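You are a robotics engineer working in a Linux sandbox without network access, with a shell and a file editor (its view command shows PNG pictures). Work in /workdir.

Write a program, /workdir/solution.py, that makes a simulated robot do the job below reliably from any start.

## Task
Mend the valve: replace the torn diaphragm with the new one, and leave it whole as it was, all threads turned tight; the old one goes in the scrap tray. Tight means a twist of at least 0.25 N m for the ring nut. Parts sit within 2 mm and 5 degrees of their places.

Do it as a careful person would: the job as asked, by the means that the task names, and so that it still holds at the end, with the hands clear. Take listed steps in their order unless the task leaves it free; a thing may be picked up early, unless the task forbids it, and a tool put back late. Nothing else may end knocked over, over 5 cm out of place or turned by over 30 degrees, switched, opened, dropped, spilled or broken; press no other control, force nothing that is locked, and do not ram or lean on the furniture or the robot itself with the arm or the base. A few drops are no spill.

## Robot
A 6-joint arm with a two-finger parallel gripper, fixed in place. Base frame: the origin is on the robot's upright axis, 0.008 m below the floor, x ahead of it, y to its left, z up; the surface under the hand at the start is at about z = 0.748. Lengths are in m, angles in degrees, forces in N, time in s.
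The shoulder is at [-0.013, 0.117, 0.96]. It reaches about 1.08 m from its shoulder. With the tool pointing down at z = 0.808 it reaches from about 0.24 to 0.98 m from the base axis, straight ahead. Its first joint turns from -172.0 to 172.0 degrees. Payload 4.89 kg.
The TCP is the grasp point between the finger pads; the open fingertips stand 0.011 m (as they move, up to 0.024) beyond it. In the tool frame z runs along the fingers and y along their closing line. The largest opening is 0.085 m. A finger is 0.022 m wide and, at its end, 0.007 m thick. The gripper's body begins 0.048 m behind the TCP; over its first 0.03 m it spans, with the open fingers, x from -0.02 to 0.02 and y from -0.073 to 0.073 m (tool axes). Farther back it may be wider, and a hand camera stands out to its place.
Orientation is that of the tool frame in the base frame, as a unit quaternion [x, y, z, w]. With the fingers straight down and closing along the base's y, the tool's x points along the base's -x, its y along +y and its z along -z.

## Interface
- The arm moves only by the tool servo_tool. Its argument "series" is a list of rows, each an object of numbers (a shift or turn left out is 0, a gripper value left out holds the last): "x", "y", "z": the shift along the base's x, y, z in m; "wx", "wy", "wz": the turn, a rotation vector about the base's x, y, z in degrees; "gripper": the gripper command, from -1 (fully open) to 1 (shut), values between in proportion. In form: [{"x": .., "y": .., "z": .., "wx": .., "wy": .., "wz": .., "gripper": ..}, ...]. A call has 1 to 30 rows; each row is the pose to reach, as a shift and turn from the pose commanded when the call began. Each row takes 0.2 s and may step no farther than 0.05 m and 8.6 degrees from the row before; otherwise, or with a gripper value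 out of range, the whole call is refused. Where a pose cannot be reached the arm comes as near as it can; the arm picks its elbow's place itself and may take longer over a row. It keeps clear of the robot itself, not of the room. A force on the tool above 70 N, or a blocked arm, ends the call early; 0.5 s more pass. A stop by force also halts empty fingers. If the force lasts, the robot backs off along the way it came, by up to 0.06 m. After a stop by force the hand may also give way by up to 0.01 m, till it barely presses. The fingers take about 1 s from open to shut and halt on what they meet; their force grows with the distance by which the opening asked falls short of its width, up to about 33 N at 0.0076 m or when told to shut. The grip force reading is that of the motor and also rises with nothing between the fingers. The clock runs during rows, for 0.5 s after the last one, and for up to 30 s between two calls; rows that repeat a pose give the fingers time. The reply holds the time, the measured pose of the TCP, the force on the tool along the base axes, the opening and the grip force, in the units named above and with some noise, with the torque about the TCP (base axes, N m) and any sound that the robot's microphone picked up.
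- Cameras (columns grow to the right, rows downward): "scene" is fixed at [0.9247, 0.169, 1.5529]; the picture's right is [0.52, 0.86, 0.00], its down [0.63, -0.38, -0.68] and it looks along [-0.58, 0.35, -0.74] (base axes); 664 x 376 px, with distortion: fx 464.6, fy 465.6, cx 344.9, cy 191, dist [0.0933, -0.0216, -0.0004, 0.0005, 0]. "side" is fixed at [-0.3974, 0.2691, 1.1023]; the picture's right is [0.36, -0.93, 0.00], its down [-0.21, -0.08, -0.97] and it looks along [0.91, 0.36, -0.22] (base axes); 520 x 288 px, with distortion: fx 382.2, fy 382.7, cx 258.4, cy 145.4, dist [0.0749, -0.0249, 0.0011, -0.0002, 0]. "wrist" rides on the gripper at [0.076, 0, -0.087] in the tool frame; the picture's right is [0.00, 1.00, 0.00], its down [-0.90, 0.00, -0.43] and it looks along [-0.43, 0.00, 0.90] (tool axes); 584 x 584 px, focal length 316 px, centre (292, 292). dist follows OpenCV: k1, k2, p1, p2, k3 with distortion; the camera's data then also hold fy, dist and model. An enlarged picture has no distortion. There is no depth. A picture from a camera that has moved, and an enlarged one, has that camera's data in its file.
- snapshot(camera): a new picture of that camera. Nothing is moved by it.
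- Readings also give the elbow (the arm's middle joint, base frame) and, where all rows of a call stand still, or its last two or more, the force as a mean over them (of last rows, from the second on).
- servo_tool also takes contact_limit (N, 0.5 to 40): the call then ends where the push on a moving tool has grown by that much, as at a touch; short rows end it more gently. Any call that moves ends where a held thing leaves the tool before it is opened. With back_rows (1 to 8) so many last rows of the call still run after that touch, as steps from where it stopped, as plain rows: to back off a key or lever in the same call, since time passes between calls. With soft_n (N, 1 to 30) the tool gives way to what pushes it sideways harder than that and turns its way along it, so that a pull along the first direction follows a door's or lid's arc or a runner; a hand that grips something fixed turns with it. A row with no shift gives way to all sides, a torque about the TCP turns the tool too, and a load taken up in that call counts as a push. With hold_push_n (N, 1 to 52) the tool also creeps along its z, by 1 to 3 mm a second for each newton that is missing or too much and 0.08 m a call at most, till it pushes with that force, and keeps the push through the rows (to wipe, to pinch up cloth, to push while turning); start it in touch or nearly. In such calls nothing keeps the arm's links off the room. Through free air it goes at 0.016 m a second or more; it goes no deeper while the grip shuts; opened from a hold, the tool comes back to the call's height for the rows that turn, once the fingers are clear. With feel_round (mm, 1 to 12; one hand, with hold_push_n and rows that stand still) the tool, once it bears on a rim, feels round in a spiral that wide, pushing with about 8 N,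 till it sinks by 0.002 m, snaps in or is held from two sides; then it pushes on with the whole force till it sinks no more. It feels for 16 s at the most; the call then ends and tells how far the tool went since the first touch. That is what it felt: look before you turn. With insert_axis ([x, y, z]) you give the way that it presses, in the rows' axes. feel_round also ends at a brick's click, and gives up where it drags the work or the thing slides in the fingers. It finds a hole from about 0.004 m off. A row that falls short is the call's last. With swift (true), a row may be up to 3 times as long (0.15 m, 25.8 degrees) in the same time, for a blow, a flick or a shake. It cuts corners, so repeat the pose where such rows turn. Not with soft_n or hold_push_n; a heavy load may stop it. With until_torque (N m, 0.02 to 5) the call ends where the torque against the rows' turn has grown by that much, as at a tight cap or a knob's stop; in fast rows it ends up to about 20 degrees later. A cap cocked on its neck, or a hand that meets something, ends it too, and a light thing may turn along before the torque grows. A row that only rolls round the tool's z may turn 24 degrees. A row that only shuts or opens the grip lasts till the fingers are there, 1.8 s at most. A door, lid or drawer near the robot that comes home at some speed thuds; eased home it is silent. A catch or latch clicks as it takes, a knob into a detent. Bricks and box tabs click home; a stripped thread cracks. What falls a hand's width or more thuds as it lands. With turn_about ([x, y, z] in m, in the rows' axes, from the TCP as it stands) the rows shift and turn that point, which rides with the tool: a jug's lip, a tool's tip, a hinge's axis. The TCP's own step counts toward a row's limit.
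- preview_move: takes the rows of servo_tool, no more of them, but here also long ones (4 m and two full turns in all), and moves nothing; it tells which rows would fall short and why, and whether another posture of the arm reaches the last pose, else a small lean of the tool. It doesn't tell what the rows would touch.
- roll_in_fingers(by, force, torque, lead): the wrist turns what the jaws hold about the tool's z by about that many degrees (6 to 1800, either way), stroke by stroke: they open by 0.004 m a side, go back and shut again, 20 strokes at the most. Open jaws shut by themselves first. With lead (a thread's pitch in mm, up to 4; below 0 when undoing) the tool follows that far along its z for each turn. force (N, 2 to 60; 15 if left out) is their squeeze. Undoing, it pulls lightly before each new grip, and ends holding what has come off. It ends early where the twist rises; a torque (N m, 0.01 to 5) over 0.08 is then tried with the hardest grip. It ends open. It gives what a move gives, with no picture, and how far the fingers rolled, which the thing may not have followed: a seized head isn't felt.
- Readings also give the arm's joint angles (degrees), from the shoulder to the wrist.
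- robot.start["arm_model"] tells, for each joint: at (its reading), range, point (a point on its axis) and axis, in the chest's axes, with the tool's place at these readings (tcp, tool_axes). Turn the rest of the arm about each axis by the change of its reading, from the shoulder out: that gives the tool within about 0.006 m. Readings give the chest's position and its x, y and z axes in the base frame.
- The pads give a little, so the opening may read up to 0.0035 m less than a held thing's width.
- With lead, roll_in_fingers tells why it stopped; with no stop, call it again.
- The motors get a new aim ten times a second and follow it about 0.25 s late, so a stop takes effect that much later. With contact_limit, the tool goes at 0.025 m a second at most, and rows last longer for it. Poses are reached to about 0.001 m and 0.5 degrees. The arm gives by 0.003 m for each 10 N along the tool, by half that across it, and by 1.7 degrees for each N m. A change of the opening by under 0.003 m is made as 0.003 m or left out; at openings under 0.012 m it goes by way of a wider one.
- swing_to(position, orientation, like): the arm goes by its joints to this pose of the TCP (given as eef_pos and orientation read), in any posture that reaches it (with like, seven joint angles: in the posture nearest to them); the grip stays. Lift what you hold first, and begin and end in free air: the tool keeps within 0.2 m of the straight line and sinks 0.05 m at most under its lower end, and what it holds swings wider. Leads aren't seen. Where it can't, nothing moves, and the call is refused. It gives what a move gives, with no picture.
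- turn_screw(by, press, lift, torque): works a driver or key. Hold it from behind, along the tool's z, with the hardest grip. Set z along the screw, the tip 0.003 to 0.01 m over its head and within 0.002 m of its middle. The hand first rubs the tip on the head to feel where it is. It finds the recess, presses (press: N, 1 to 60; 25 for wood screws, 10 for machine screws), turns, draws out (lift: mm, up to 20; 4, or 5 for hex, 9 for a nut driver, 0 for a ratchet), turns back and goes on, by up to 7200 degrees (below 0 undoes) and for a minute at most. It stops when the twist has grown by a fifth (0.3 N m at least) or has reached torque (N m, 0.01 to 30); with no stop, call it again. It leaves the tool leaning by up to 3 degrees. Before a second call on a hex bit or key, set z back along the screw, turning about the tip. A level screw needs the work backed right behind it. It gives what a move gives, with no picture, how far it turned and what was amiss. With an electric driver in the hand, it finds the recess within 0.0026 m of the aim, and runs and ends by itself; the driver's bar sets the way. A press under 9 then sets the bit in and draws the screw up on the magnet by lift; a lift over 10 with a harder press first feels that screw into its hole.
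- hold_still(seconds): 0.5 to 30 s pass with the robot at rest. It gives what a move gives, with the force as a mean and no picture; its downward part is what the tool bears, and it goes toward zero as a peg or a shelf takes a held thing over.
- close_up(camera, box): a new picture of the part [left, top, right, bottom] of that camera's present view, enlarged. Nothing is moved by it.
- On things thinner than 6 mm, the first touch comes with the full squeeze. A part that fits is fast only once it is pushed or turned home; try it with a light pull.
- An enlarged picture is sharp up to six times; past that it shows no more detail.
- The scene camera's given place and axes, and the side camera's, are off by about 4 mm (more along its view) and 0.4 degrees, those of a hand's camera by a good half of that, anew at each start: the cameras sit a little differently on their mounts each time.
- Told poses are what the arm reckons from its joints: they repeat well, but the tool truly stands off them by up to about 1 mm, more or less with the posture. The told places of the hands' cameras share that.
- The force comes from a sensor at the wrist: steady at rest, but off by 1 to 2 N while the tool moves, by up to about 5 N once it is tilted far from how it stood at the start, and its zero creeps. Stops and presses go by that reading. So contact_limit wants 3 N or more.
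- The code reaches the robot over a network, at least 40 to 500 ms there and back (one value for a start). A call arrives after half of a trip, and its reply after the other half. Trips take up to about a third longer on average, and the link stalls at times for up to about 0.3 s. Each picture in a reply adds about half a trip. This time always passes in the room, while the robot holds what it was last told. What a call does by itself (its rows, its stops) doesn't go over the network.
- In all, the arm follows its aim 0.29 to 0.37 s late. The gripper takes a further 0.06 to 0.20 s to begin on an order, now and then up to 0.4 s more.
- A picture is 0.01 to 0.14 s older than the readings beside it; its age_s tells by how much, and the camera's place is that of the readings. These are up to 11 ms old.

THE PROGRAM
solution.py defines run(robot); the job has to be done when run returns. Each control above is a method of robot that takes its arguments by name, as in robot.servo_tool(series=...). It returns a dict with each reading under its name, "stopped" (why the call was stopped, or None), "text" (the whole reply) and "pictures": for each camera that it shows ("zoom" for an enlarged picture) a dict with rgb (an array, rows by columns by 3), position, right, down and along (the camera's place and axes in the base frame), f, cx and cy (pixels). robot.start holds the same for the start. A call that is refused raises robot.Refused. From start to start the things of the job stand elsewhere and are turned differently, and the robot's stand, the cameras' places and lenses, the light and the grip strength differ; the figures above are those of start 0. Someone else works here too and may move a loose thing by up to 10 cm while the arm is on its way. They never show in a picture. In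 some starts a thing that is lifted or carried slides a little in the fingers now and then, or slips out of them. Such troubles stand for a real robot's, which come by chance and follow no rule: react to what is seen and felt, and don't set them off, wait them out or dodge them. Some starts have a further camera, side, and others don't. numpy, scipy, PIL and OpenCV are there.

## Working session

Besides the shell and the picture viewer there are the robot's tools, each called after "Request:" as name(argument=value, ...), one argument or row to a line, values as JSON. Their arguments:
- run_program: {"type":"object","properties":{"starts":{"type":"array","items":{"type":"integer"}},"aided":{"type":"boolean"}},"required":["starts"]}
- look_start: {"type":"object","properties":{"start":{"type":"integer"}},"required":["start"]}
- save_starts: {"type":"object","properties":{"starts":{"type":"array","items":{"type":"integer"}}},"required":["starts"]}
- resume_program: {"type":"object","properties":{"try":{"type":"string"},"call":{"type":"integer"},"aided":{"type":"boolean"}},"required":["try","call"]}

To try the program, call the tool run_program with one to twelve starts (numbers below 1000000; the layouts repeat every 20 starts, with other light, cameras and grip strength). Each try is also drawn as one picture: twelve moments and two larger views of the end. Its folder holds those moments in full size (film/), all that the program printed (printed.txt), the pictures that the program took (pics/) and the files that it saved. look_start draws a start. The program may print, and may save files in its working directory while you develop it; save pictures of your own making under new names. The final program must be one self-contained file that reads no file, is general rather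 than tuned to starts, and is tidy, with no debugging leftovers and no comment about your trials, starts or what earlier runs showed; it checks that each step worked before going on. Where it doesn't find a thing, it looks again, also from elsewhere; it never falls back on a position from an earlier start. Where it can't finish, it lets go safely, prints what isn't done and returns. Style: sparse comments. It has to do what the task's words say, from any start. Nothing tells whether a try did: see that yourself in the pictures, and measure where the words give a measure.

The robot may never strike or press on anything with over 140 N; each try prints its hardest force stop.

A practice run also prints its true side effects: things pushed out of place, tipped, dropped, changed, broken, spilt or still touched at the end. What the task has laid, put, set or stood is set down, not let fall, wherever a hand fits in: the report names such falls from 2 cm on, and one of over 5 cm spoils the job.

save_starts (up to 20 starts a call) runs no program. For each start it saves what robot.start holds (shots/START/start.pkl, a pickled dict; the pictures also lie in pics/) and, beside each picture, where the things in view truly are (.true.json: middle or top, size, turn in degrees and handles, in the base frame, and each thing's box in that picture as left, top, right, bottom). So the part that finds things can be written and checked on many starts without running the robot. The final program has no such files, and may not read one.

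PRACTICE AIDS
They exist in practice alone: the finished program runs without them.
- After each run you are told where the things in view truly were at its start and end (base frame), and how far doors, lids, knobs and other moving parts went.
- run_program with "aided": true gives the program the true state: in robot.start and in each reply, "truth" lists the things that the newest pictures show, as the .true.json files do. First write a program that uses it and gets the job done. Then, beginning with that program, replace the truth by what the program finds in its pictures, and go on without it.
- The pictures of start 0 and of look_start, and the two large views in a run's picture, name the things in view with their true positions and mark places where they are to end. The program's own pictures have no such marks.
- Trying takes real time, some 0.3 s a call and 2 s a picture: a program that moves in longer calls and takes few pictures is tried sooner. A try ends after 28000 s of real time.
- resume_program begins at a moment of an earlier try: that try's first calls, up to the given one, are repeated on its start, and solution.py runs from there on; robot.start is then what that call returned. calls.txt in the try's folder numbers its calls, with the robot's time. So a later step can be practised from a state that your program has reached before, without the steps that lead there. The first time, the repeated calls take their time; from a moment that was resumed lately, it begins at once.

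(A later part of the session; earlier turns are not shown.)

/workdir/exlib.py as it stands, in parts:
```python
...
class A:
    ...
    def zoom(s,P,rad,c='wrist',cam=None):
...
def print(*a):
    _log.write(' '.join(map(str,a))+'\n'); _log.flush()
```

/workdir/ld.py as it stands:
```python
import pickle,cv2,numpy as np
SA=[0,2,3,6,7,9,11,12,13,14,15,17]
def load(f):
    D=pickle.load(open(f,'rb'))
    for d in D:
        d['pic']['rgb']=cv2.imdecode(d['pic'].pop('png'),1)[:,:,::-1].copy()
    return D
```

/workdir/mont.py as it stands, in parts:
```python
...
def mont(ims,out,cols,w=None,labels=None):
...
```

Request:
run_program(
  starts=[111,1000,2001,3002,4004,5005,6006,7007,8008,9013,10016,11018],
)

```text
start 111: the program ran to its end; ended at 924 s after 355 calls; force stops 0; side effects: none; picture: runs/025_start111/film.png
truly, at the start (base frame, m): diaphragm middle [0.847, 0.624, 0.762], turned -146.0 degrees; valve bonnet middle [0.573, 0.595, 0.846], turned -2.0 degrees; ring nut middle [0.573, 0.595, 0.82], turned -2.0 degrees; scrap tray top [0.358, 0.624, 0.751], turned -2.0 degrees; jar sealer head middle [-0.218, 0.48, 1.038], slid to 0.0003 (shut 0.0, open 0.038); jar sealer pump middle [-0.244, 0.604, 1.004], slid to -0.0 (shut 0.0, open 0.043); jar sealer middle [-0.226, 0.529, 0.977], turned 88.0 degrees; canning lid middle [-0.117, 0.739, 0.943], turned 78.0 degrees; new plum jam jar middle [-0.117, 0.739, 0.892], turned 78.0 degrees; scrap tray middle [0.358, 0.624, 0.757], turned -2.0 degrees; canning lid middle [-0.113, 0.839, 0.943], turned 78.0 degrees
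truly, at the end (base frame, m): diaphragm middle [0.572, 0.595, 0.822], turned -148.0 degrees; valve bonnet middle [0.573, 0.595, 0.846], turned 0.0 degrees; ring nut middle [0.573, 0.596, 0.82], turned -100.0 degrees; torn diaphragm middle [0.358, 0.624, 0.766], turned 12.0 degrees; scrap tray top [0.359, 0.625, 0.751], turned -2.0 degrees; scrap tray middle [0.359, 0.625, 0.757], turned -2.0 degrees; sprinkler valve body middle [0.573, 0.596, 0.783], turned -3.0 degrees; valve repair board middle [0.575, 0.635, 0.743], turned -2.0 degrees; valve leaflet middle [0.518, 0.894, 0.871], turned 2.0 degrees
truly, parts that move: jar sealer head slides from 0 (shut) to 38 (open) mm: 0.3 at the start, 0.3 to 0.3 on the way, 0.3 at the end; jar sealer pump slides from 0 (shut) to 43 (open) mm: -0 at the start, -0 to -0 on the way, -0 at the end
The valve is mended, its nut tight at 0.61 N m; the torn diaphragm is in the scrap tray.

start 1000: the program ran to its end; ended at 796 s after 335 calls; force stops 0; side effects: none; picture: runs/025_start1000/film.png
truly, at the start (base frame, m): diaphragm middle [0.659, 0.49, 0.766], turned 24.0 degrees; valve bonnet middle [0.428, 0.557, 0.846], turned 2.0 degrees; ring nut middle [0.428, 0.557, 0.823], turned 2.0 degrees; scrap tray top [0.229, 0.57, 0.762], turned 2.0 degrees; sprinkler valve body middle [0.428, 0.557, 0.79], turned 2.0 degrees; scrap tray middle [0.229, 0.57, 0.767], turned 2.0 degrees; valve repair board middle [0.427, 0.596, 0.753], turned 2.0 degrees
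truly, at the end (base frame, m): diaphragm middle [0.428, 0.555, 0.825], turned 44.0 degrees; valve bonnet middle [0.429, 0.556, 0.846], turned 7.0 degrees; ring nut middle [0.429, 0.555, 0.823], turned -105.0 degrees; torn diaphragm middle [0.23, 0.571, 0.775], turned 18.0 degrees; scrap tray top [0.229, 0.57, 0.762], turned 2.0 degrees; scrap tray middle [0.229, 0.57, 0.767], turned 2.0 degrees; sprinkler valve body middle [0.429, 0.555, 0.79], turned 1.0 degrees; valve repair board middle [0.428, 0.595, 0.753], turned 2.0 degrees; valve leaflet middle [0.303, 0.884, 0.881], turned -7.0 degrees
The valve is mended, its nut tight at 0.52 N m; the torn diaphragm is in the scrap tray.

start 2001: the program ran to its end; ended at 884 s after 348 calls; force stops 0; side effects: none; picture: runs/025_start2001/film.png
truly, at the start (base frame, m): diaphragm middle [0.798, 0.548, 0.766], turned 155.0 degrees; valve bonnet middle [0.541, 0.6, 0.852], turned 1.0 degrees; ring nut middle [0.541, 0.6, 0.825], turned 1.0 degrees; scrap tray top [0.325, 0.615, 0.755], turned 1.0 degrees
truly, at the end (base frame, m): diaphragm middle [0.542, 0.601, 0.828], turned 161.0 degrees; valve bonnet middle [0.542, 0.6, 0.852], turned 3.0 degrees; ring nut middle [0.541, 0.6, 0.825], turned -118.0 degrees; torn diaphragm middle [0.325, 0.616, 0.77], turned 17.0 degrees; scrap tray top [0.325, 0.615, 0.755], turned 1.0 degrees; scrap tray middle [0.325, 0.615, 0.762], turned 1.0 degrees; sprinkler valve body middle [0.541, 0.6, 0.788], turned 1.0 degrees; valve repair board middle [0.54, 0.642, 0.747], turned 1.0 degrees; valve leaflet middle [0.547, 0.931, 0.875], turned 19.0 degrees
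The valve is mended, its nut tight at 0.67 N m; the torn diaphragm is in the scrap tray.

start 3002: the program ran to its end; ended at 730 s after 299 calls; force stops 0; side effects: none; picture: runs/025_start3002/film.png
truly, at the start (base frame, m): diaphragm middle [0.77, 0.659, 0.752], turned -179.0 degrees; valve bonnet middle [0.478, 0.701, 0.836], turned 5.0 degrees; ring nut middle [0.478, 0.701, 0.811], turned 5.0 degrees; scrap tray top [0.269, 0.703, 0.745], turned 5.0 degrees; canning lid middle [-0.224, 0.757, 0.936], turned 85.0 degrees; jar sealer head middle [-0.292, 0.487, 1.031], slid to 0.0003 (shut 0.0, open 0.038); jar sealer pump middle [-0.333, 0.607, 0.998], slid to -0.0 (shut 0.0, open 0.043); new plum jam jar middle [-0.224, 0.757, 0.884], turned 85.0 degrees; jar sealer middle [-0.306, 0.534, 0.97], turned 95.0 degrees; canning lid middle [-0.232, 0.856, 0.936], turned 85.0 degrees; new apple sauce jar middle [-0.232, 0.856, 0.884], turned 85.0 degrees; empty can middle [-0.229, 0.942, 0.894], turned 105.0 degrees
truly, at the end (base frame, m): diaphragm middle [0.477, 0.7, 0.813], turned -161.0 degrees; valve bonnet middle [0.478, 0.7, 0.836], turned 6.0 degrees; ring nut middle [0.478, 0.7, 0.811], turned -126.0 degrees; torn diaphragm middle [0.268, 0.708, 0.759], turned 18.0 degrees; scrap tray top [0.269, 0.703, 0.745], turned 5.0 degrees; scrap tray middle [0.269, 0.703, 0.751], turned 5.0 degrees; sprinkler valve body middle [0.478, 0.7, 0.775], turned 4.0 degrees; valve repair board middle [0.475, 0.738, 0.736], turned 5.0 degrees; valve leaflet middle [0.395, 1.002, 0.864], turned 15.0 degrees
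truly, parts that move: jar sealer head slides from 0 (shut) to 38 (open) mm: 0.3 at the start, 0.3 to 0.3 on the way, 0.3 at the end; jar sealer pump slides from 0 (shut) to 43 (open) mm: -0 at the start, -0 to -0 on the way, -0 at the end
The valve is mended, its nut tight at 0.57 N m; the torn diaphragm is in the scrap tray.

start 4004: the program ran to its end; ended at 736 s after 324 calls; force stops 0; side effects: none; picture: runs/025_start4004/film.png
truly, at the start (base frame, m): diaphragm middle [0.792, 0.643, 0.77], turned 143.0 degrees; valve bonnet middle [0.529, 0.598, 0.845], turned 7.0 degrees; ring nut middle [0.529, 0.598, 0.822], turned 7.0 degrees; scrap tray top [0.312, 0.595, 0.761], turned 7.0 degrees
truly, at the end (base frame, m): diaphragm middle [0.529, 0.599, 0.824], turned 160.0 degrees; valve bonnet middle [0.529, 0.599, 0.845], turned 8.0 degrees; ring nut middle [0.529, 0.599, 0.822], turned -40.0 degrees; torn diaphragm middle [0.312, 0.596, 0.774], turned 21.0 degrees; scrap tray top [0.312, 0.595, 0.761], turned 7.0 degrees; scrap tray middle [0.312, 0.595, 0.767], turned 7.0 degrees; sprinkler valve body middle [0.529, 0.599, 0.789], turned 6.0 degrees; valve repair board middle [0.524, 0.642, 0.752], turned 7.0 degrees; valve leaflet middle [0.469, 0.926, 0.88], turned 1.0 degrees
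The valve is mended, its nut tight at 0.54 N m; the torn diaphragm is in the scrap tray.

start 5005: the program ran to its end; ended at 724 s after 315 calls; force stops 0; side effects: none; picture: runs/025_start5005/film.png
truly, at the start (base frame, m): diaphragm middle [0.729, 0.689, 0.755], turned -56.0 degrees; valve bonnet middle [0.515, 0.652, 0.835], turned 6.0 degrees; ring nut middle [0.515, 0.652, 0.811], turned 6.0 degrees; scrap tray top [0.294, 0.65, 0.746], turned 6.0 degrees; scrap tray middle [0.294, 0.65, 0.752], turned 6.0 degrees; jar sealer head middle [-0.254, 0.433, 1.009], slid to 0.0002 (shut 0.0, open 0.034)
truly, at the end (base frame, m): diaphragm middle [0.514, 0.651, 0.813], turned -39.0 degrees; valve bonnet middle [0.515, 0.652, 0.835], turned 7.0 degrees; ring nut middle [0.515, 0.652, 0.811], turned 2.0 degrees; torn diaphragm middle [0.294, 0.649, 0.759], turned 20.0 degrees; scrap tray top [0.294, 0.65, 0.746], turned 5.0 degrees; scrap tray middle [0.294, 0.65, 0.752], turned 5.0 degrees; sprinkler valve body middle [0.515, 0.652, 0.776], turned 5.0 degrees; valve repair board middle [0.511, 0.69, 0.737], turned 5.0 degrees; valve leaflet middle [0.477, 0.973, 0.865], turned 16.0 degrees
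truly, parts that move: jar sealer head slides from 0 (shut) to 34 (open) mm: 0.2 at the start, 0.2 to 0.2 on the way, 0.2 at the end
The valve is mended, its nut tight at 0.68 N m; the torn diaphragm is in the scrap tray.

start 6006: the program ran to its end; ended at 673 s after 306 calls; force stops 0; side effects: none; picture: runs/025_start6006/film.png
truly, at the start (base frame, m): diaphragm middle [0.573, 0.47, 0.745], turned -41.0 degrees; valve bonnet middle [0.395, 0.564, 0.836], turned 6.0 degrees; ring nut middle [0.395, 0.564, 0.811], turned 6.0 degrees; scrap tray top [0.174, 0.56, 0.744], turned 6.0 degrees; sprinkler valve body middle [0.395, 0.564, 0.775], turned 6.0 degrees; valve repair board middle [0.391, 0.603, 0.735], turned 6.0 degrees; scrap tray middle [0.174, 0.56, 0.75], turned 6.0 degrees
truly, at the end (base frame, m): diaphragm middle [0.396, 0.565, 0.813], turned -30.0 degrees; valve bonnet middle [0.396, 0.565, 0.836], turned 8.0 degrees; ring nut middle [0.395, 0.565, 0.811], turned -135.0 degrees; torn diaphragm middle [0.174, 0.56, 0.758], turned 25.0 degrees; scrap tray top [0.174, 0.56, 0.744], turned 6.0 degrees; scrap tray middle [0.174, 0.56, 0.75], turned 6.0 degrees; sprinkler valve body middle [0.395, 0.565, 0.775], turned 6.0 degrees; valve repair board middle [0.391, 0.603, 0.735], turned 6.0 degrees; valve leaflet middle [0.348, 0.9, 0.863], turned 5.0 degrees
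The valve is mended, its nut tight at 0.57 N m; the torn diaphragm is in the scrap tray.

start 7007: the program ran to its end; ended at 738 s after 310 calls; force stops 0; side effects: none; picture: runs/025_start7007/film.png
truly, at the start (base frame, m): diaphragm middle [0.728, 0.416, 0.757], turned 134.0 degrees; valve bonnet middle [0.516, 0.475, 0.836], turned -5.0 degrees; ring nut middle [0.516, 0.475, 0.812], turned -5.0 degrees; scrap tray top [0.32, 0.512, 0.747], turned -5.0 degrees; scrap tray middle [0.32, 0.512, 0.753], turned -5.0 degrees; sprinkler valve body middle [0.516, 0.475, 0.777], turned -5.0 degrees; valve repair board middle [0.519, 0.514, 0.738], turned -5.0 degrees; valve leaflet middle [0.446, 0.812, 0.866], turned -14.0 degrees
truly, at the end (base frame, m): diaphragm middle [0.516, 0.475, 0.814], turned 146.0 degrees; valve bonnet middle [0.516, 0.476, 0.836], turned -3.0 degrees; ring nut middle [0.516, 0.475, 0.812], turned -73.0 degrees; torn diaphragm middle [0.321, 0.511, 0.761], turned 11.0 degrees; scrap tray top [0.32, 0.512, 0.747], turned -5.0 degrees; scrap tray middle [0.32, 0.512, 0.753], turned -5.0 degrees; sprinkler valve body middle [0.516, 0.475, 0.777], turned -5.0 degrees; valve repair board middle [0.519, 0.514, 0.738], turned -5.0 degrees; valve leaflet middle [0.446, 0.812, 0.866], turned -14.0 degrees
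The valve is mended, its nut tight at 0.58 N m; the torn diaphragm is in the scrap tray.

start 8008: the program ran to its end; ended at 711 s after 312 calls; force stops 0; side effects: none; picture: runs/025_start8008/film.png
truly, at the start (base frame, m): diaphragm middle [0.766, 0.555, 0.77], turned -127.0 degrees; valve bonnet middle [0.592, 0.529, 0.849], turned 1.0 degrees; ring nut middle [0.592, 0.529, 0.825], turned 1.0 degrees; scrap tray top [0.376, 0.546, 0.761], turned 1.0 degrees; scrap tray middle [0.376, 0.546, 0.767], turned 1.0 degrees; canning lid middle [-0.104, 0.635, 0.959], turned 81.0 degrees; sprinkler valve body middle [0.592, 0.529, 0.79], turned 1.0 degrees; new plum jam jar middle [-0.104, 0.635, 0.904], turned 81.0 degrees; valve repair board middle [0.592, 0.566, 0.752], turned 1.0 degrees
truly, at the end (base frame, m): diaphragm middle [0.593, 0.53, 0.827], turned -123.0 degrees; valve bonnet middle [0.592, 0.53, 0.849], turned 2.0 degrees; ring nut middle [0.592, 0.529, 0.825], turned -137.0 degrees; torn diaphragm middle [0.377, 0.546, 0.774], turned 14.0 degrees; scrap tray top [0.377, 0.546, 0.761], turned 0.0 degrees; scrap tray middle [0.377, 0.546, 0.767], turned 0.0 degrees; sprinkler valve body middle [0.592, 0.529, 0.79], turned 0.0 degrees; valve repair board middle [0.592, 0.566, 0.752], turned 0.0 degrees; valve leaflet middle [0.6, 0.844, 0.88], turned 5.0 degrees
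The valve is mended, its nut tight at 0.62 N m; the torn diaphragm is in the scrap tray.

start 9013: the program ran to its end; ended at 671 s after 310 calls; force stops 0; side effects: none; picture: runs/025_start9013/film.png
truly, at the start (base frame, m): diaphragm middle [0.821, 0.725, 0.755], turned 161.0 degrees; valve bonnet middle [0.555, 0.71, 0.832], turned 5.0 degrees; ring nut middle [0.555, 0.71, 0.808], turned 5.0 degrees; scrap tray top [0.36, 0.714, 0.745], turned 5.0 degrees
truly, at the end (base frame, m): diaphragm middle [0.556, 0.711, 0.81], turned 156.0 degrees; valve bonnet middle [0.556, 0.71, 0.832], turned 10.0 degrees; ring nut middle [0.556, 0.711, 0.808], turned -139.0 degrees; torn diaphragm middle [0.36, 0.714, 0.759], turned 16.0 degrees; scrap tray top [0.36, 0.715, 0.745], turned 5.0 degrees; scrap tray middle [0.36, 0.715, 0.751], turned 5.0 degrees; sprinkler valve body middle [0.556, 0.711, 0.774], turned 4.0 degrees; valve repair board middle [0.552, 0.751, 0.737], turned 5.0 degrees; valve leaflet middle [0.473, 1.066, 0.865], turned -11.0 degrees
The valve is mended, its nut tight at 0.56 N m; the torn diaphragm is in the scrap tray.

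start 10016: the program ran to its end; ended at 772 s after 345 calls; force stops 0; side effects: none; picture: runs/025_start10016/film.png
truly, at the start (base frame, m): diaphragm middle [0.744, 0.714, 0.763], turned -82.0 degrees; valve bonnet middle [0.494, 0.641, 0.843], turned 4.0 degrees; ring nut middle [0.494, 0.641, 0.818], turned 4.0 degrees; scrap tray top [0.285, 0.649, 0.753], turned 4.0 degrees; canning lid middle [-0.207, 0.713, 0.948], turned 84.0 degrees; new plum jam jar middle [-0.207, 0.713, 0.895], turned 84.0 degrees; jar sealer pump middle [-0.317, 0.559, 0.993], slid to -0.0 (shut 0.0, open 0.04); canning lid middle [-0.214, 0.812, 0.948], turned 84.0 degrees; jar sealer head middle [-0.281, 0.448, 1.024], slid to 0.0002 (shut 0.0, open 0.036); new apple sauce jar middle [-0.214, 0.812, 0.895], turned 84.0 degrees; jar sealer middle [-0.293, 0.491, 0.968], turned 94.0 degrees; empty can middle [-0.21, 0.898, 0.902], turned 104.0 degrees; empty can middle [-0.214, 0.973, 0.902], turned 64.0 degrees; empty can middle [-0.299, 0.967, 0.902], turned 144.0 degrees
truly, at the end (base frame, m): diaphragm middle [0.494, 0.642, 0.82], turned -64.0 degrees; valve bonnet middle [0.494, 0.641, 0.843], turned 9.0 degrees; ring nut middle [0.494, 0.641, 0.818], turned -82.0 degrees; torn diaphragm middle [0.285, 0.649, 0.767], turned 18.0 degrees; scrap tray top [0.285, 0.649, 0.753], turned 4.0 degrees; scrap tray middle [0.285, 0.649, 0.759], turned 4.0 degrees; sprinkler valve body middle [0.494, 0.641, 0.783], turned 3.0 degrees; valve repair board middle [0.491, 0.683, 0.744], turned 4.0 degrees
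truly, parts that move: jar sealer pump slides from 0 (shut) to 40 (open) mm: -0 at the start, -0 to -0 on the way, -0 at the end; jar sealer head slides from 0 (shut) to 36 (open) mm: 0.2 at the start, 0.2 to 0.2 on the way, 0.2 at the end
The valve is mended, its nut tight at 0.64 N m; the torn diaphragm is in the scrap tray.

start 11018: the program ran to its end; ended at 819 s after 350 calls; force stops 0; side effects: none; picture: runs/025_start11018/film.png
truly, at the start (base frame, m): diaphragm middle [0.687, 0.568, 0.76], turned -107.0 degrees; valve bonnet middle [0.447, 0.574, 0.842], turned 2.0 degrees; ring nut middle [0.447, 0.574, 0.817], turned 2.0 degrees; scrap tray top [0.234, 0.589, 0.75], turned 2.0 degrees
truly, at the end (base frame, m): diaphragm middle [0.447, 0.575, 0.819], turned -97.0 degrees; valve bonnet middle [0.447, 0.574, 0.842], turned 5.0 degrees; ring nut middle [0.447, 0.574, 0.817], turned -33.0 degrees; torn diaphragm middle [0.236, 0.589, 0.764], turned 19.0 degrees; scrap tray top [0.234, 0.589, 0.75], turned 2.0 degrees; scrap tray middle [0.234, 0.589, 0.755], turned 2.0 degrees; sprinkler valve body middle [0.447, 0.574, 0.781], turned 1.0 degrees; valve repair board middle [0.446, 0.617, 0.741], turned 2.0 degrees; valve leaflet middle [0.482, 0.894, 0.869], turned -9.0 degrees
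Setback: the bonnet is not in the fingers.
The valve is mended, its nut tight at 0.63 N m; the torn diaphragm is in the scrap tray.
```

View /workdir/runs/025_start11018/film.png

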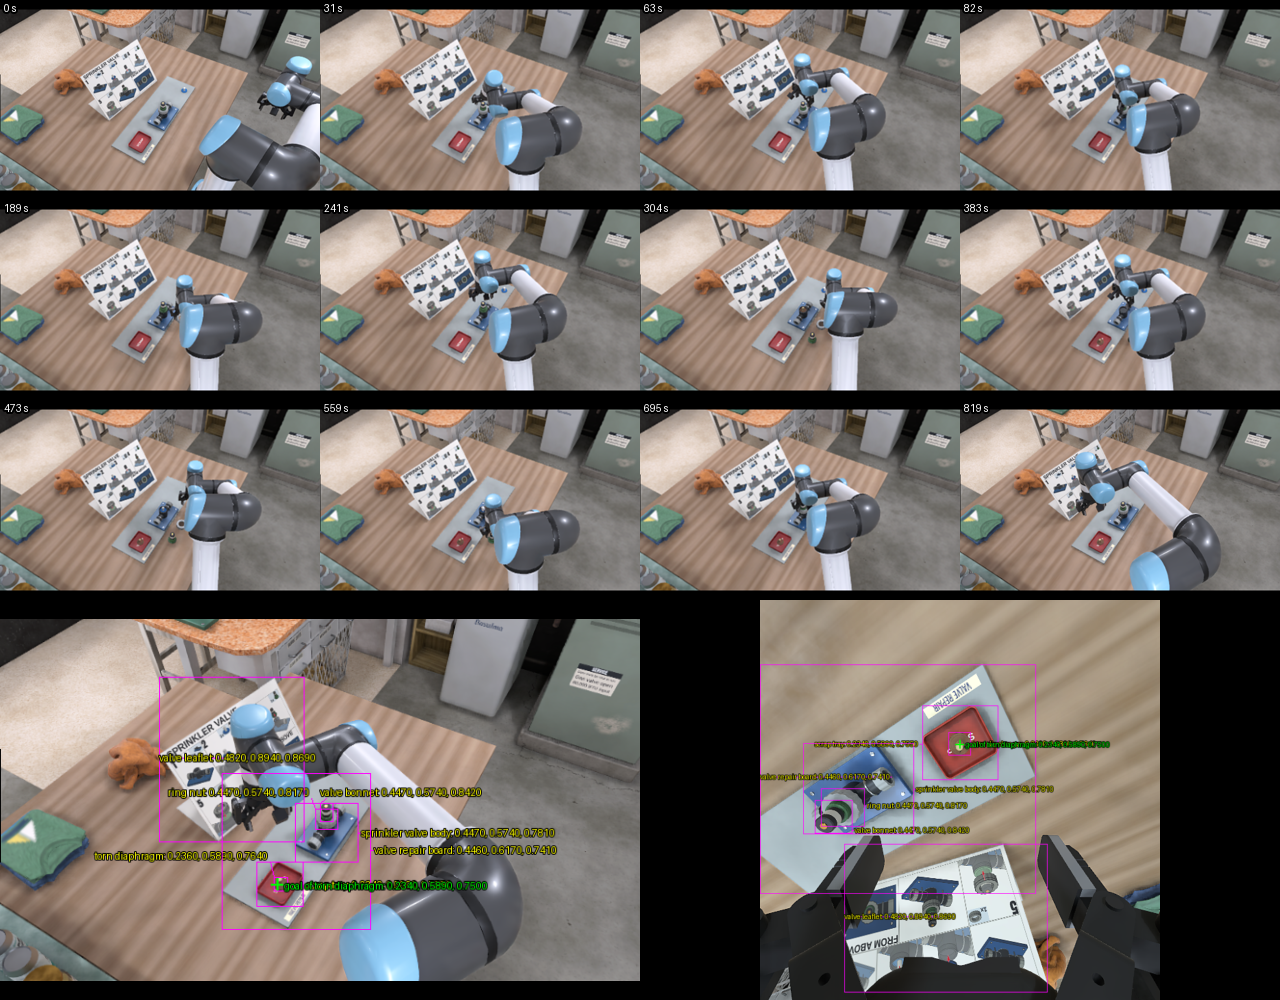

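Request:
run_program(
  starts=[20003,31009,42010,53012,64014,75015,86017,97019,108011,219000,330005,441013],
)

```text
start 20003: the program ran to its end; ended at 906 s after 407 calls; force stops 0; side effects: none; picture: runs/026_start20003/film.png
truly, at the start (base frame, m): diaphragm middle [0.779, 0.649, 0.757], turned -117.0 degrees; valve bonnet middle [0.622, 0.632, 0.844], turned -1.0 degrees; ring nut middle [0.622, 0.632, 0.818], turned -1.0 degrees; scrap tray top [0.423, 0.653, 0.746], turned -1.0 degrees
truly, at the end (base frame, m): diaphragm middle [0.623, 0.631, 0.82], turned -120.0 degrees; valve bonnet middle [0.623, 0.632, 0.844], turned -1.0 degrees; ring nut middle [0.623, 0.632, 0.818], turned 12.0 degrees; torn diaphragm middle [0.423, 0.654, 0.761], turned 11.0 degrees; scrap tray top [0.424, 0.653, 0.746], turned -1.0 degrees; scrap tray middle [0.424, 0.653, 0.753], turned -1.0 degrees; sprinkler valve body middle [0.623, 0.632, 0.779], turned -1.0 degrees; valve repair board middle [0.623, 0.669, 0.737], turned -1.0 degrees
Setback: the ring nut is not in the fingers.
The valve is mended, its nut tight at 0.68 N m; the torn diaphragm is in the scrap tray.

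start 31009: the program ran to its end; ended at 770 s after 309 calls; force stops 0; side effects: none; picture: runs/026_start31009/film.png
truly, at the start (base frame, m): diaphragm middle [0.855, 0.352, 0.751], turned 5.0 degrees; valve bonnet middle [0.655, 0.48, 0.843], turned -5.0 degrees; ring nut middle [0.655, 0.48, 0.817], turned -5.0 degrees; scrap tray top [0.462, 0.515, 0.749], turned -5.0 degrees; canning lid middle [-0.028, 0.651, 0.941], turned 75.0 degrees; new plum jam jar middle [-0.028, 0.651, 0.89], turned 75.0 degrees; jar sealer head middle [-0.14, 0.402, 1.011], slid to 0.0002 (shut 0.0, open 0.034); jar sealer pump middle [-0.158, 0.511, 0.982], slid to -0.0 (shut 0.0, open 0.037); canning lid middle [-0.019, 0.75, 0.941], turned 75.0 degrees; new apple sauce jar middle [-0.019, 0.75, 0.89], turned 75.0 degrees; jar sealer middle [-0.145, 0.445, 0.958], turned 85.0 degrees; empty can middle [-0.002, 0.834, 0.893], turned 95.0 degrees; empty can middle [0.004, 0.909, 0.893], turned 55.0 degrees
truly, at the end (base frame, m): diaphragm middle [0.656, 0.48, 0.819], turned 18.0 degrees; valve bonnet middle [0.656, 0.48, 0.843], turned -2.0 degrees; ring nut middle [0.656, 0.48, 0.817], turned -142.0 degrees; torn diaphragm middle [0.463, 0.516, 0.763], turned 7.0 degrees; scrap tray top [0.463, 0.515, 0.749], turned -5.0 degrees; scrap tray middle [0.463, 0.515, 0.754], turned -5.0 degrees; sprinkler valve body middle [0.656, 0.48, 0.78], turned -5.0 degrees; valve repair board middle [0.659, 0.517, 0.741], turned -5.0 degrees; valve leaflet middle [0.571, 0.809, 0.869], turned -15.0 degrees
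truly, parts that move: jar sealer head slides from 0 (shut) to 34 (open) mm: 0.2 at the start, 0.2 to 0.2 on the way, 0.2 at the end; jar sealer pump slides from 0 (shut) to 37 (open) mm: -0 at the start, -0 to -0 on the way, -0 at the end
The valve is mended, its nut tight at 0.81 N m; the torn diaphragm is in the scrap tray.

start 42010: the program ran to its end; ended at 719 s after 344 calls; force stops 0; side effects: none; picture: runs/026_start42010/film.png
truly, at the start (base frame, m): diaphragm middle [0.584, 0.482, 0.76], turned -129.0 degrees; valve bonnet middle [0.424, 0.498, 0.845], turned 2.0 degrees; ring nut middle [0.424, 0.498, 0.819], turned 2.0 degrees; scrap tray top [0.208, 0.51, 0.749], turned 2.0 degrees; scrap tray middle [0.208, 0.51, 0.754], turned 2.0 degrees; canning lid middle [-0.274, 0.59, 0.944], turned 82.0 degrees; canning lid middle [-0.276, 0.69, 0.944], turned 82.0 degrees; new plum jam jar middle [-0.274, 0.59, 0.891], turned 82.0 degrees; new apple sauce jar middle [-0.276, 0.69, 0.891], turned 82.0 degrees; empty can middle [-0.269, 0.775, 0.896], turned 102.0 degrees; valve leaflet middle [0.325, 0.864, 0.868], turned 9.0 degrees; empty can middle [-0.271, 0.85, 0.896], turned 62.0 degrees
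truly, at the end (base frame, m): diaphragm middle [0.425, 0.498, 0.821], turned -120.0 degrees; valve bonnet middle [0.425, 0.498, 0.845], turned 3.0 degrees; ring nut middle [0.425, 0.498, 0.819], turned -107.0 degrees; torn diaphragm middle [0.208, 0.51, 0.764], turned 21.0 degrees; scrap tray top [0.208, 0.51, 0.749], turned 2.0 degrees; scrap tray middle [0.208, 0.51, 0.754], turned 2.0 degrees; sprinkler valve body middle [0.425, 0.498, 0.781], turned 1.0 degrees; valve repair board middle [0.424, 0.535, 0.74], turned 2.0 degrees; valve leaflet middle [0.325, 0.864, 0.868], turned 9.0 degrees
The valve is mended, its nut tight at 0.79 N m; the torn diaphragm is in the scrap tray.

start 53012: the program ran to its end; ended at 761 s after 338 calls; force stops 0; side effects: none; picture: runs/026_start53012/film.png
truly, at the start (base frame, m): diaphragm middle [0.721, 0.409, 0.756], turned -153.0 degrees; valve bonnet middle [0.46, 0.472, 0.839], turned -2.0 degrees; ring nut middle [0.46, 0.472, 0.814], turned -2.0 degrees; scrap tray top [0.262, 0.5, 0.746], turned -2.0 degrees; sprinkler valve body middle [0.46, 0.472, 0.777], turned -2.0 degrees; scrap tray middle [0.262, 0.5, 0.752], turned -2.0 degrees; valve repair board middle [0.461, 0.512, 0.737], turned -2.0 degrees
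truly, at the end (base frame, m): diaphragm middle [0.461, 0.472, 0.816], turned -137.0 degrees; valve bonnet middle [0.461, 0.472, 0.839], turned -7.0 degrees; ring nut middle [0.46, 0.472, 0.814], turned -144.0 degrees; torn diaphragm middle [0.263, 0.501, 0.76], turned 15.0 degrees; scrap tray top [0.262, 0.5, 0.746], turned -2.0 degrees; scrap tray middle [0.262, 0.5, 0.752], turned -2.0 degrees; sprinkler valve body middle [0.46, 0.472, 0.777], turned -3.0 degrees; valve repair board middle [0.462, 0.512, 0.737], turned -2.0 degrees; valve leaflet middle [0.448, 0.821, 0.866], turned 13.0 degrees
The valve is mended, its nut tight at 0.62 N m; the torn diaphragm is in the scrap tray.

start 64014: the program ran to its end; ended at 959 s after 429 calls; force stops 0; side effects: none; picture: runs/026_start64014/film.png
truly, at the start (base frame, m): diaphragm middle [0.74, 0.513, 0.76], turned 51.0 degrees; valve bonnet middle [0.519, 0.539, 0.839], turned 1.0 degrees; ring nut middle [0.519, 0.539, 0.814], turned 1.0 degrees; scrap tray top [0.312, 0.555, 0.75], turned 1.0 degrees; sprinkler valve body middle [0.519, 0.539, 0.78], turned 1.0 degrees
truly, at the end (base frame, m): valve bonnet middle [0.519, 0.539, 0.839], turned -2.0 degrees; ring nut middle [0.519, 0.539, 0.814], turned -113.0 degrees; torn diaphragm middle [0.312, 0.556, 0.764], turned 18.0 degrees; scrap tray top [0.312, 0.555, 0.75], turned 1.0 degrees; scrap tray middle [0.312, 0.555, 0.756], turned 1.0 degrees; sprinkler valve body middle [0.519, 0.539, 0.78], turned 0.0 degrees; valve repair board middle [0.518, 0.579, 0.741], turned 1.0 degrees
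Setback: the spring is not in the fingers.
Setback: the bonnet is not in the fingers.
The valve is mended, its nut tight at 0.65 N m; the torn diaphragm is in the scrap tray.

start 75015: the program ran to its end; ended at 850 s after 341 calls; force stops 0; side effects: none; picture: runs/026_start75015/film.png
truly, at the start (base frame, m): diaphragm middle [0.684, 0.583, 0.757], turned -126.0 degrees; valve bonnet middle [0.488, 0.641, 0.844], turned 3.0 degrees; ring nut middle [0.488, 0.641, 0.818], turned 3.0 degrees; scrap tray top [0.27, 0.649, 0.75], turned 3.0 degrees
truly, at the end (base frame, m): diaphragm middle [0.487, 0.64, 0.82], turned -110.0 degrees; valve bonnet middle [0.488, 0.641, 0.844], turned 4.0 degrees; ring nut middle [0.488, 0.64, 0.818], turned -54.0 degrees; torn diaphragm middle [0.271, 0.649, 0.764], turned 18.0 degrees; scrap tray top [0.27, 0.649, 0.75], turned 3.0 degrees; scrap tray middle [0.27, 0.649, 0.756], turned 3.0 degrees; sprinkler valve body middle [0.488, 0.64, 0.781], turned 2.0 degrees; valve repair board middle [0.486, 0.679, 0.741], turned 3.0 degrees
The valve is mended, its nut tight at 0.44 N m; the torn diaphragm is in the scrap tray.

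start 86017: the program ran to its end; ended at 679 s after 314 calls; force stops 0; side effects: none; picture: runs/026_start86017/film.png
truly, at the start (base frame, m): diaphragm middle [0.742, 0.576, 0.756], turned 135.0 degrees; valve bonnet middle [0.584, 0.606, 0.835], turned 2.0 degrees; ring nut middle [0.584, 0.606, 0.811], turned 2.0 degrees; scrap tray top [0.363, 0.617, 0.746], turned 2.0 degrees; jar sealer head middle [-0.195, 0.431, 1.022], slid to 0.0002 (shut 0.0, open 0.036); canning lid middle [-0.115, 0.694, 0.948], turned 82.0 degrees; jar sealer pump middle [-0.229, 0.546, 0.991], slid to -0.0 (shut 0.0, open 0.041); jar sealer middle [-0.207, 0.476, 0.964], turned 92.0 degrees; new plum jam jar middle [-0.115, 0.694, 0.891], turned 82.0 degrees; canning lid middle [-0.118, 0.794, 0.948], turned 82.0 degrees; scrap tray middle [0.363, 0.617, 0.751], turned 2.0 degrees; new apple sauce jar middle [-0.118, 0.794, 0.891], turned 82.0 degrees
truly, at the end (base frame, m): diaphragm middle [0.584, 0.606, 0.813], turned 142.0 degrees; valve bonnet middle [0.584, 0.605, 0.835], turned 5.0 degrees; ring nut middle [0.584, 0.606, 0.811], turned -147.0 degrees; torn diaphragm middle [0.362, 0.617, 0.76], turned 14.0 degrees; scrap tray top [0.363, 0.617, 0.746], turned 2.0 degrees; scrap tray middle [0.363, 0.617, 0.751], turned 2.0 degrees; sprinkler valve body middle [0.584, 0.606, 0.776], turned 2.0 degrees; valve repair board middle [0.583, 0.645, 0.737], turned 2.0 degrees; valve leaflet middle [0.505, 0.957, 0.865], turned 6.0 degrees
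truly, parts that move: jar sealer head slides from 0 (shut) to 36 (open) mm: 0.2 at the start, 0.2 to 0.2 on the way, 0.2 at the end; jar sealer pump slides from 0 (shut) to 41 (open) mm: -0 at the start, -0 to -0 on the way, -0 at the end
The valve is mended, its nut tight at 0.53 N m; the torn diaphragm is in the scrap tray.

start 97019: the program ran to its end; ended at 867 s after 313 calls; force stops 0; side effects: none; picture: runs/026_start97019/film.png
truly, at the start (base frame, m): diaphragm middle [0.785, 0.491, 0.765], turned 146.0 degrees; valve bonnet middle [0.614, 0.546, 0.849], turned -5.0 degrees; ring nut middle [0.614, 0.546, 0.823], turned -5.0 degrees; scrap tray top [0.397, 0.586, 0.754], turned -5.0 degrees; sprinkler valve body middle [0.614, 0.546, 0.786], turned -5.0 degrees; scrap tray middle [0.397, 0.586, 0.76], turned -5.0 degrees
truly, at the end (base frame, m): diaphragm middle [0.613, 0.546, 0.826], turned 155.0 degrees; valve bonnet middle [0.614, 0.546, 0.849], turned -4.0 degrees; ring nut middle [0.614, 0.546, 0.823], turned -114.0 degrees; torn diaphragm middle [0.397, 0.595, 0.769], turned 10.0 degrees; scrap tray top [0.397, 0.586, 0.754], turned -5.0 degrees; scrap tray middle [0.397, 0.586, 0.76], turned -5.0 degrees; sprinkler valve body middle [0.614, 0.546, 0.786], turned -5.0 degrees; valve repair board middle [0.617, 0.586, 0.745], turned -5.0 degrees; valve leaflet middle [0.552, 0.869, 0.873], turned -4.0 degrees
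The valve is mended, its nut tight at 0.62 N m; the torn diaphragm is in the scrap tray.

start 108011: the program ran to its end; ended at 905 s after 344 calls; force stops 0; side effects: none; picture: runs/026_start108011/film.png
truly, at the start (base frame, m): diaphragm middle [0.847, 0.624, 0.762], turned -146.0 degrees; valve bonnet middle [0.573, 0.596, 0.846], turned -2.0 degrees; ring nut middle [0.573, 0.596, 0.82], turned -2.0 degrees; scrap tray top [0.358, 0.624, 0.751], turned -2.0 degrees; canning lid middle [-0.117, 0.739, 0.943], turned 78.0 degrees; new plum jam jar middle [-0.117, 0.739, 0.892], turned 78.0 degrees; jar sealer head middle [-0.218, 0.48, 1.038], slid to 0.0003 (shut 0.0, open 0.038); jar sealer pump middle [-0.244, 0.604, 1.004], slid to -0.0 (shut 0.0, open 0.043); canning lid middle [-0.113, 0.839, 0.943], turned 78.0 degrees; new apple sauce jar middle [-0.113, 0.839, 0.892], turned 78.0 degrees; jar sealer middle [-0.226, 0.529, 0.977], turned 88.0 degrees; empty can middle [-0.099, 0.924, 0.903], turned 98.0 degrees
truly, at the end (base frame, m): diaphragm middle [0.573, 0.596, 0.822], turned -149.0 degrees; valve bonnet middle [0.573, 0.595, 0.846], turned -1.0 degrees; ring nut middle [0.573, 0.596, 0.82], turned -114.0 degrees; torn diaphragm middle [0.358, 0.624, 0.766], turned 12.0 degrees; scrap tray top [0.359, 0.625, 0.751], turned -2.0 degrees; scrap tray middle [0.359, 0.625, 0.757], turned -2.0 degrees; sprinkler valve body middle [0.573, 0.596, 0.783], turned -3.0 degrees; valve repair board middle [0.574, 0.635, 0.743], turned -2.0 degrees; valve leaflet middle [0.517, 0.894, 0.871], turned 2.0 degrees
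truly, parts that move: jar sealer head slides from 0 (shut) to 38 (open) mm: 0.3 at the start, 0.3 to 0.3 on the way, 0.3 at the end; jar sealer pump slides from 0 (shut) to 43 (open) mm: -0 at the start, -0 to -0 on the way, -0 at the end
The valve is mended, its nut tight at 0.59 N m; the torn diaphragm is in the scrap tray.

start 219000: the program ran to its end; ended at 827 s after 328 calls; force stops 0; side effects: none; picture: runs/026_start219000/film.png
truly, at the start (base frame, m): diaphragm middle [0.659, 0.49, 0.766], turned 24.0 degrees; valve bonnet middle [0.428, 0.557, 0.846], turned 2.0 degrees; ring nut middle [0.428, 0.557, 0.823], turned 2.0 degrees; scrap tray top [0.229, 0.57, 0.762], turned 2.0 degrees
truly, at the end (base frame, m): diaphragm middle [0.428, 0.557, 0.825], turned 44.0 degrees; valve bonnet middle [0.428, 0.558, 0.846], turned 2.0 degrees; ring nut middle [0.428, 0.557, 0.823], turned -109.0 degrees; torn diaphragm middle [0.229, 0.571, 0.775], turned 18.0 degrees; scrap tray top [0.229, 0.571, 0.762], turned 2.0 degrees; scrap tray middle [0.229, 0.571, 0.767], turned 2.0 degrees; sprinkler valve body middle [0.428, 0.557, 0.79], turned 1.0 degrees; valve repair board middle [0.427, 0.596, 0.753], turned 2.0 degrees; valve leaflet middle [0.303, 0.884, 0.881], turned -7.0 degrees
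The valve is mended, its nut tight at 0.50 N m; the torn diaphragm is in the scrap tray.

start 330005: the program ran to its end; ended at 753 s after 329 calls; force stops 0; side effects: none; picture: runs/026_start330005/film.png
truly, at the start (base frame, m): diaphragm middle [0.729, 0.688, 0.755], turned -56.0 degrees; valve bonnet middle [0.515, 0.651, 0.835], turned 5.0 degrees; ring nut middle [0.515, 0.651, 0.811], turned 5.0 degrees; scrap tray top [0.294, 0.649, 0.746], turned 5.0 degrees
truly, at the end (base frame, m): diaphragm middle [0.515, 0.653, 0.813], turned -39.0 degrees; valve bonnet middle [0.516, 0.652, 0.835], turned 7.0 degrees; ring nut middle [0.515, 0.652, 0.811], turned 3.0 degrees; torn diaphragm middle [0.294, 0.65, 0.759], turned 19.0 degrees; scrap tray top [0.294, 0.65, 0.746], turned 5.0 degrees; scrap tray middle [0.294, 0.65, 0.752], turned 5.0 degrees; sprinkler valve body middle [0.515, 0.652, 0.776], turned 5.0 degrees; valve repair board middle [0.511, 0.69, 0.737], turned 5.0 degrees; valve leaflet middle [0.477, 0.973, 0.865], turned 16.0 degrees
The valve is mended, its nut tight at 0.66 N m; the torn diaphragm is in the scrap tray.

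start 441013: the program ran to its end; ended at 745 s after 330 calls; force stops 0; side effects: none; picture: runs/026_start441013/film.png
truly, at the start (base frame, m): diaphragm middle [0.821, 0.725, 0.755], turned 161.0 degrees; valve bonnet middle [0.555, 0.71, 0.832], turned 5.0 degrees; ring nut middle [0.555, 0.71, 0.808], turned 5.0 degrees; scrap tray top [0.36, 0.714, 0.745], turned 5.0 degrees
truly, at the end (base frame, m): diaphragm middle [0.556, 0.711, 0.81], turned 167.0 degrees; valve bonnet middle [0.556, 0.712, 0.832], turned 8.0 degrees; ring nut middle [0.556, 0.711, 0.808], turned -138.0 degrees; torn diaphragm middle [0.36, 0.715, 0.759], turned 16.0 degrees; scrap tray top [0.361, 0.715, 0.745], turned 5.0 degrees; scrap tray middle [0.361, 0.715, 0.751], turned 5.0 degrees; sprinkler valve body middle [0.556, 0.711, 0.774], turned 4.0 degrees; valve repair board middle [0.552, 0.751, 0.737], turned 5.0 degrees; valve leaflet middle [0.473, 1.066, 0.865], turned -11.0 degrees
The valve is mended, its nut tight at 0.58 N m; the torn diaphragm is in the scrap tray.
```

```bash
cd /workdir && cat > tmp/o5.py <<'E'
from vt import *
fs=sorted(glob.glob('runs/026_start64014/pics/*zoom.png')); print(len(fs))
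sel=fs[-56:]
mont([cv2.imread(f) for f in sel],'tmp/m.png',8,180,[f.split('/')[-1][:3] for f in sel])
E
python tmp/o5.py; cmp solution.py keep/final25.py && cmp solution.py runs/026_start64014/solution.py && echo same; grep -nE "open\(|truth|pickle|import " solution.py
```

```text
114
same
6:from collections import namedtuple
7:from contextlib import suppress
8:from functools import lru_cache
9:from itertools import product
11:import cv2
12:import numpy as np
13:from scipy.spatial.transform import Rotation
```

View /workdir/tmp/m.png

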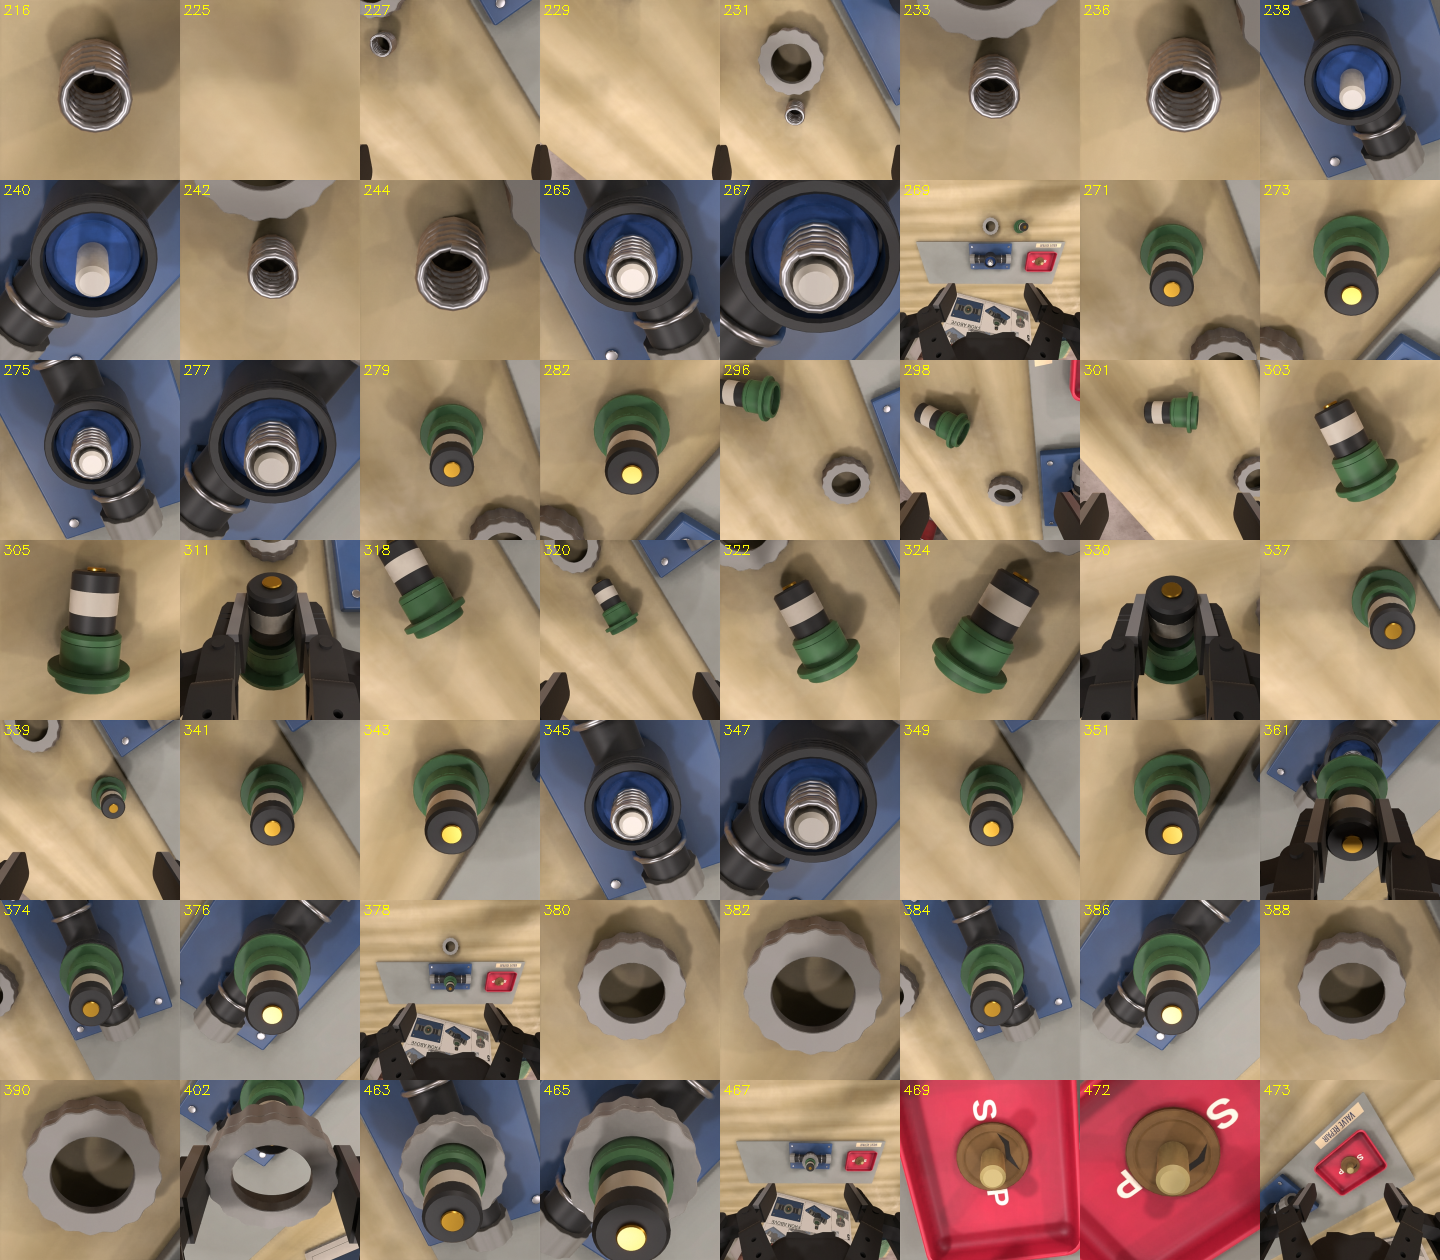

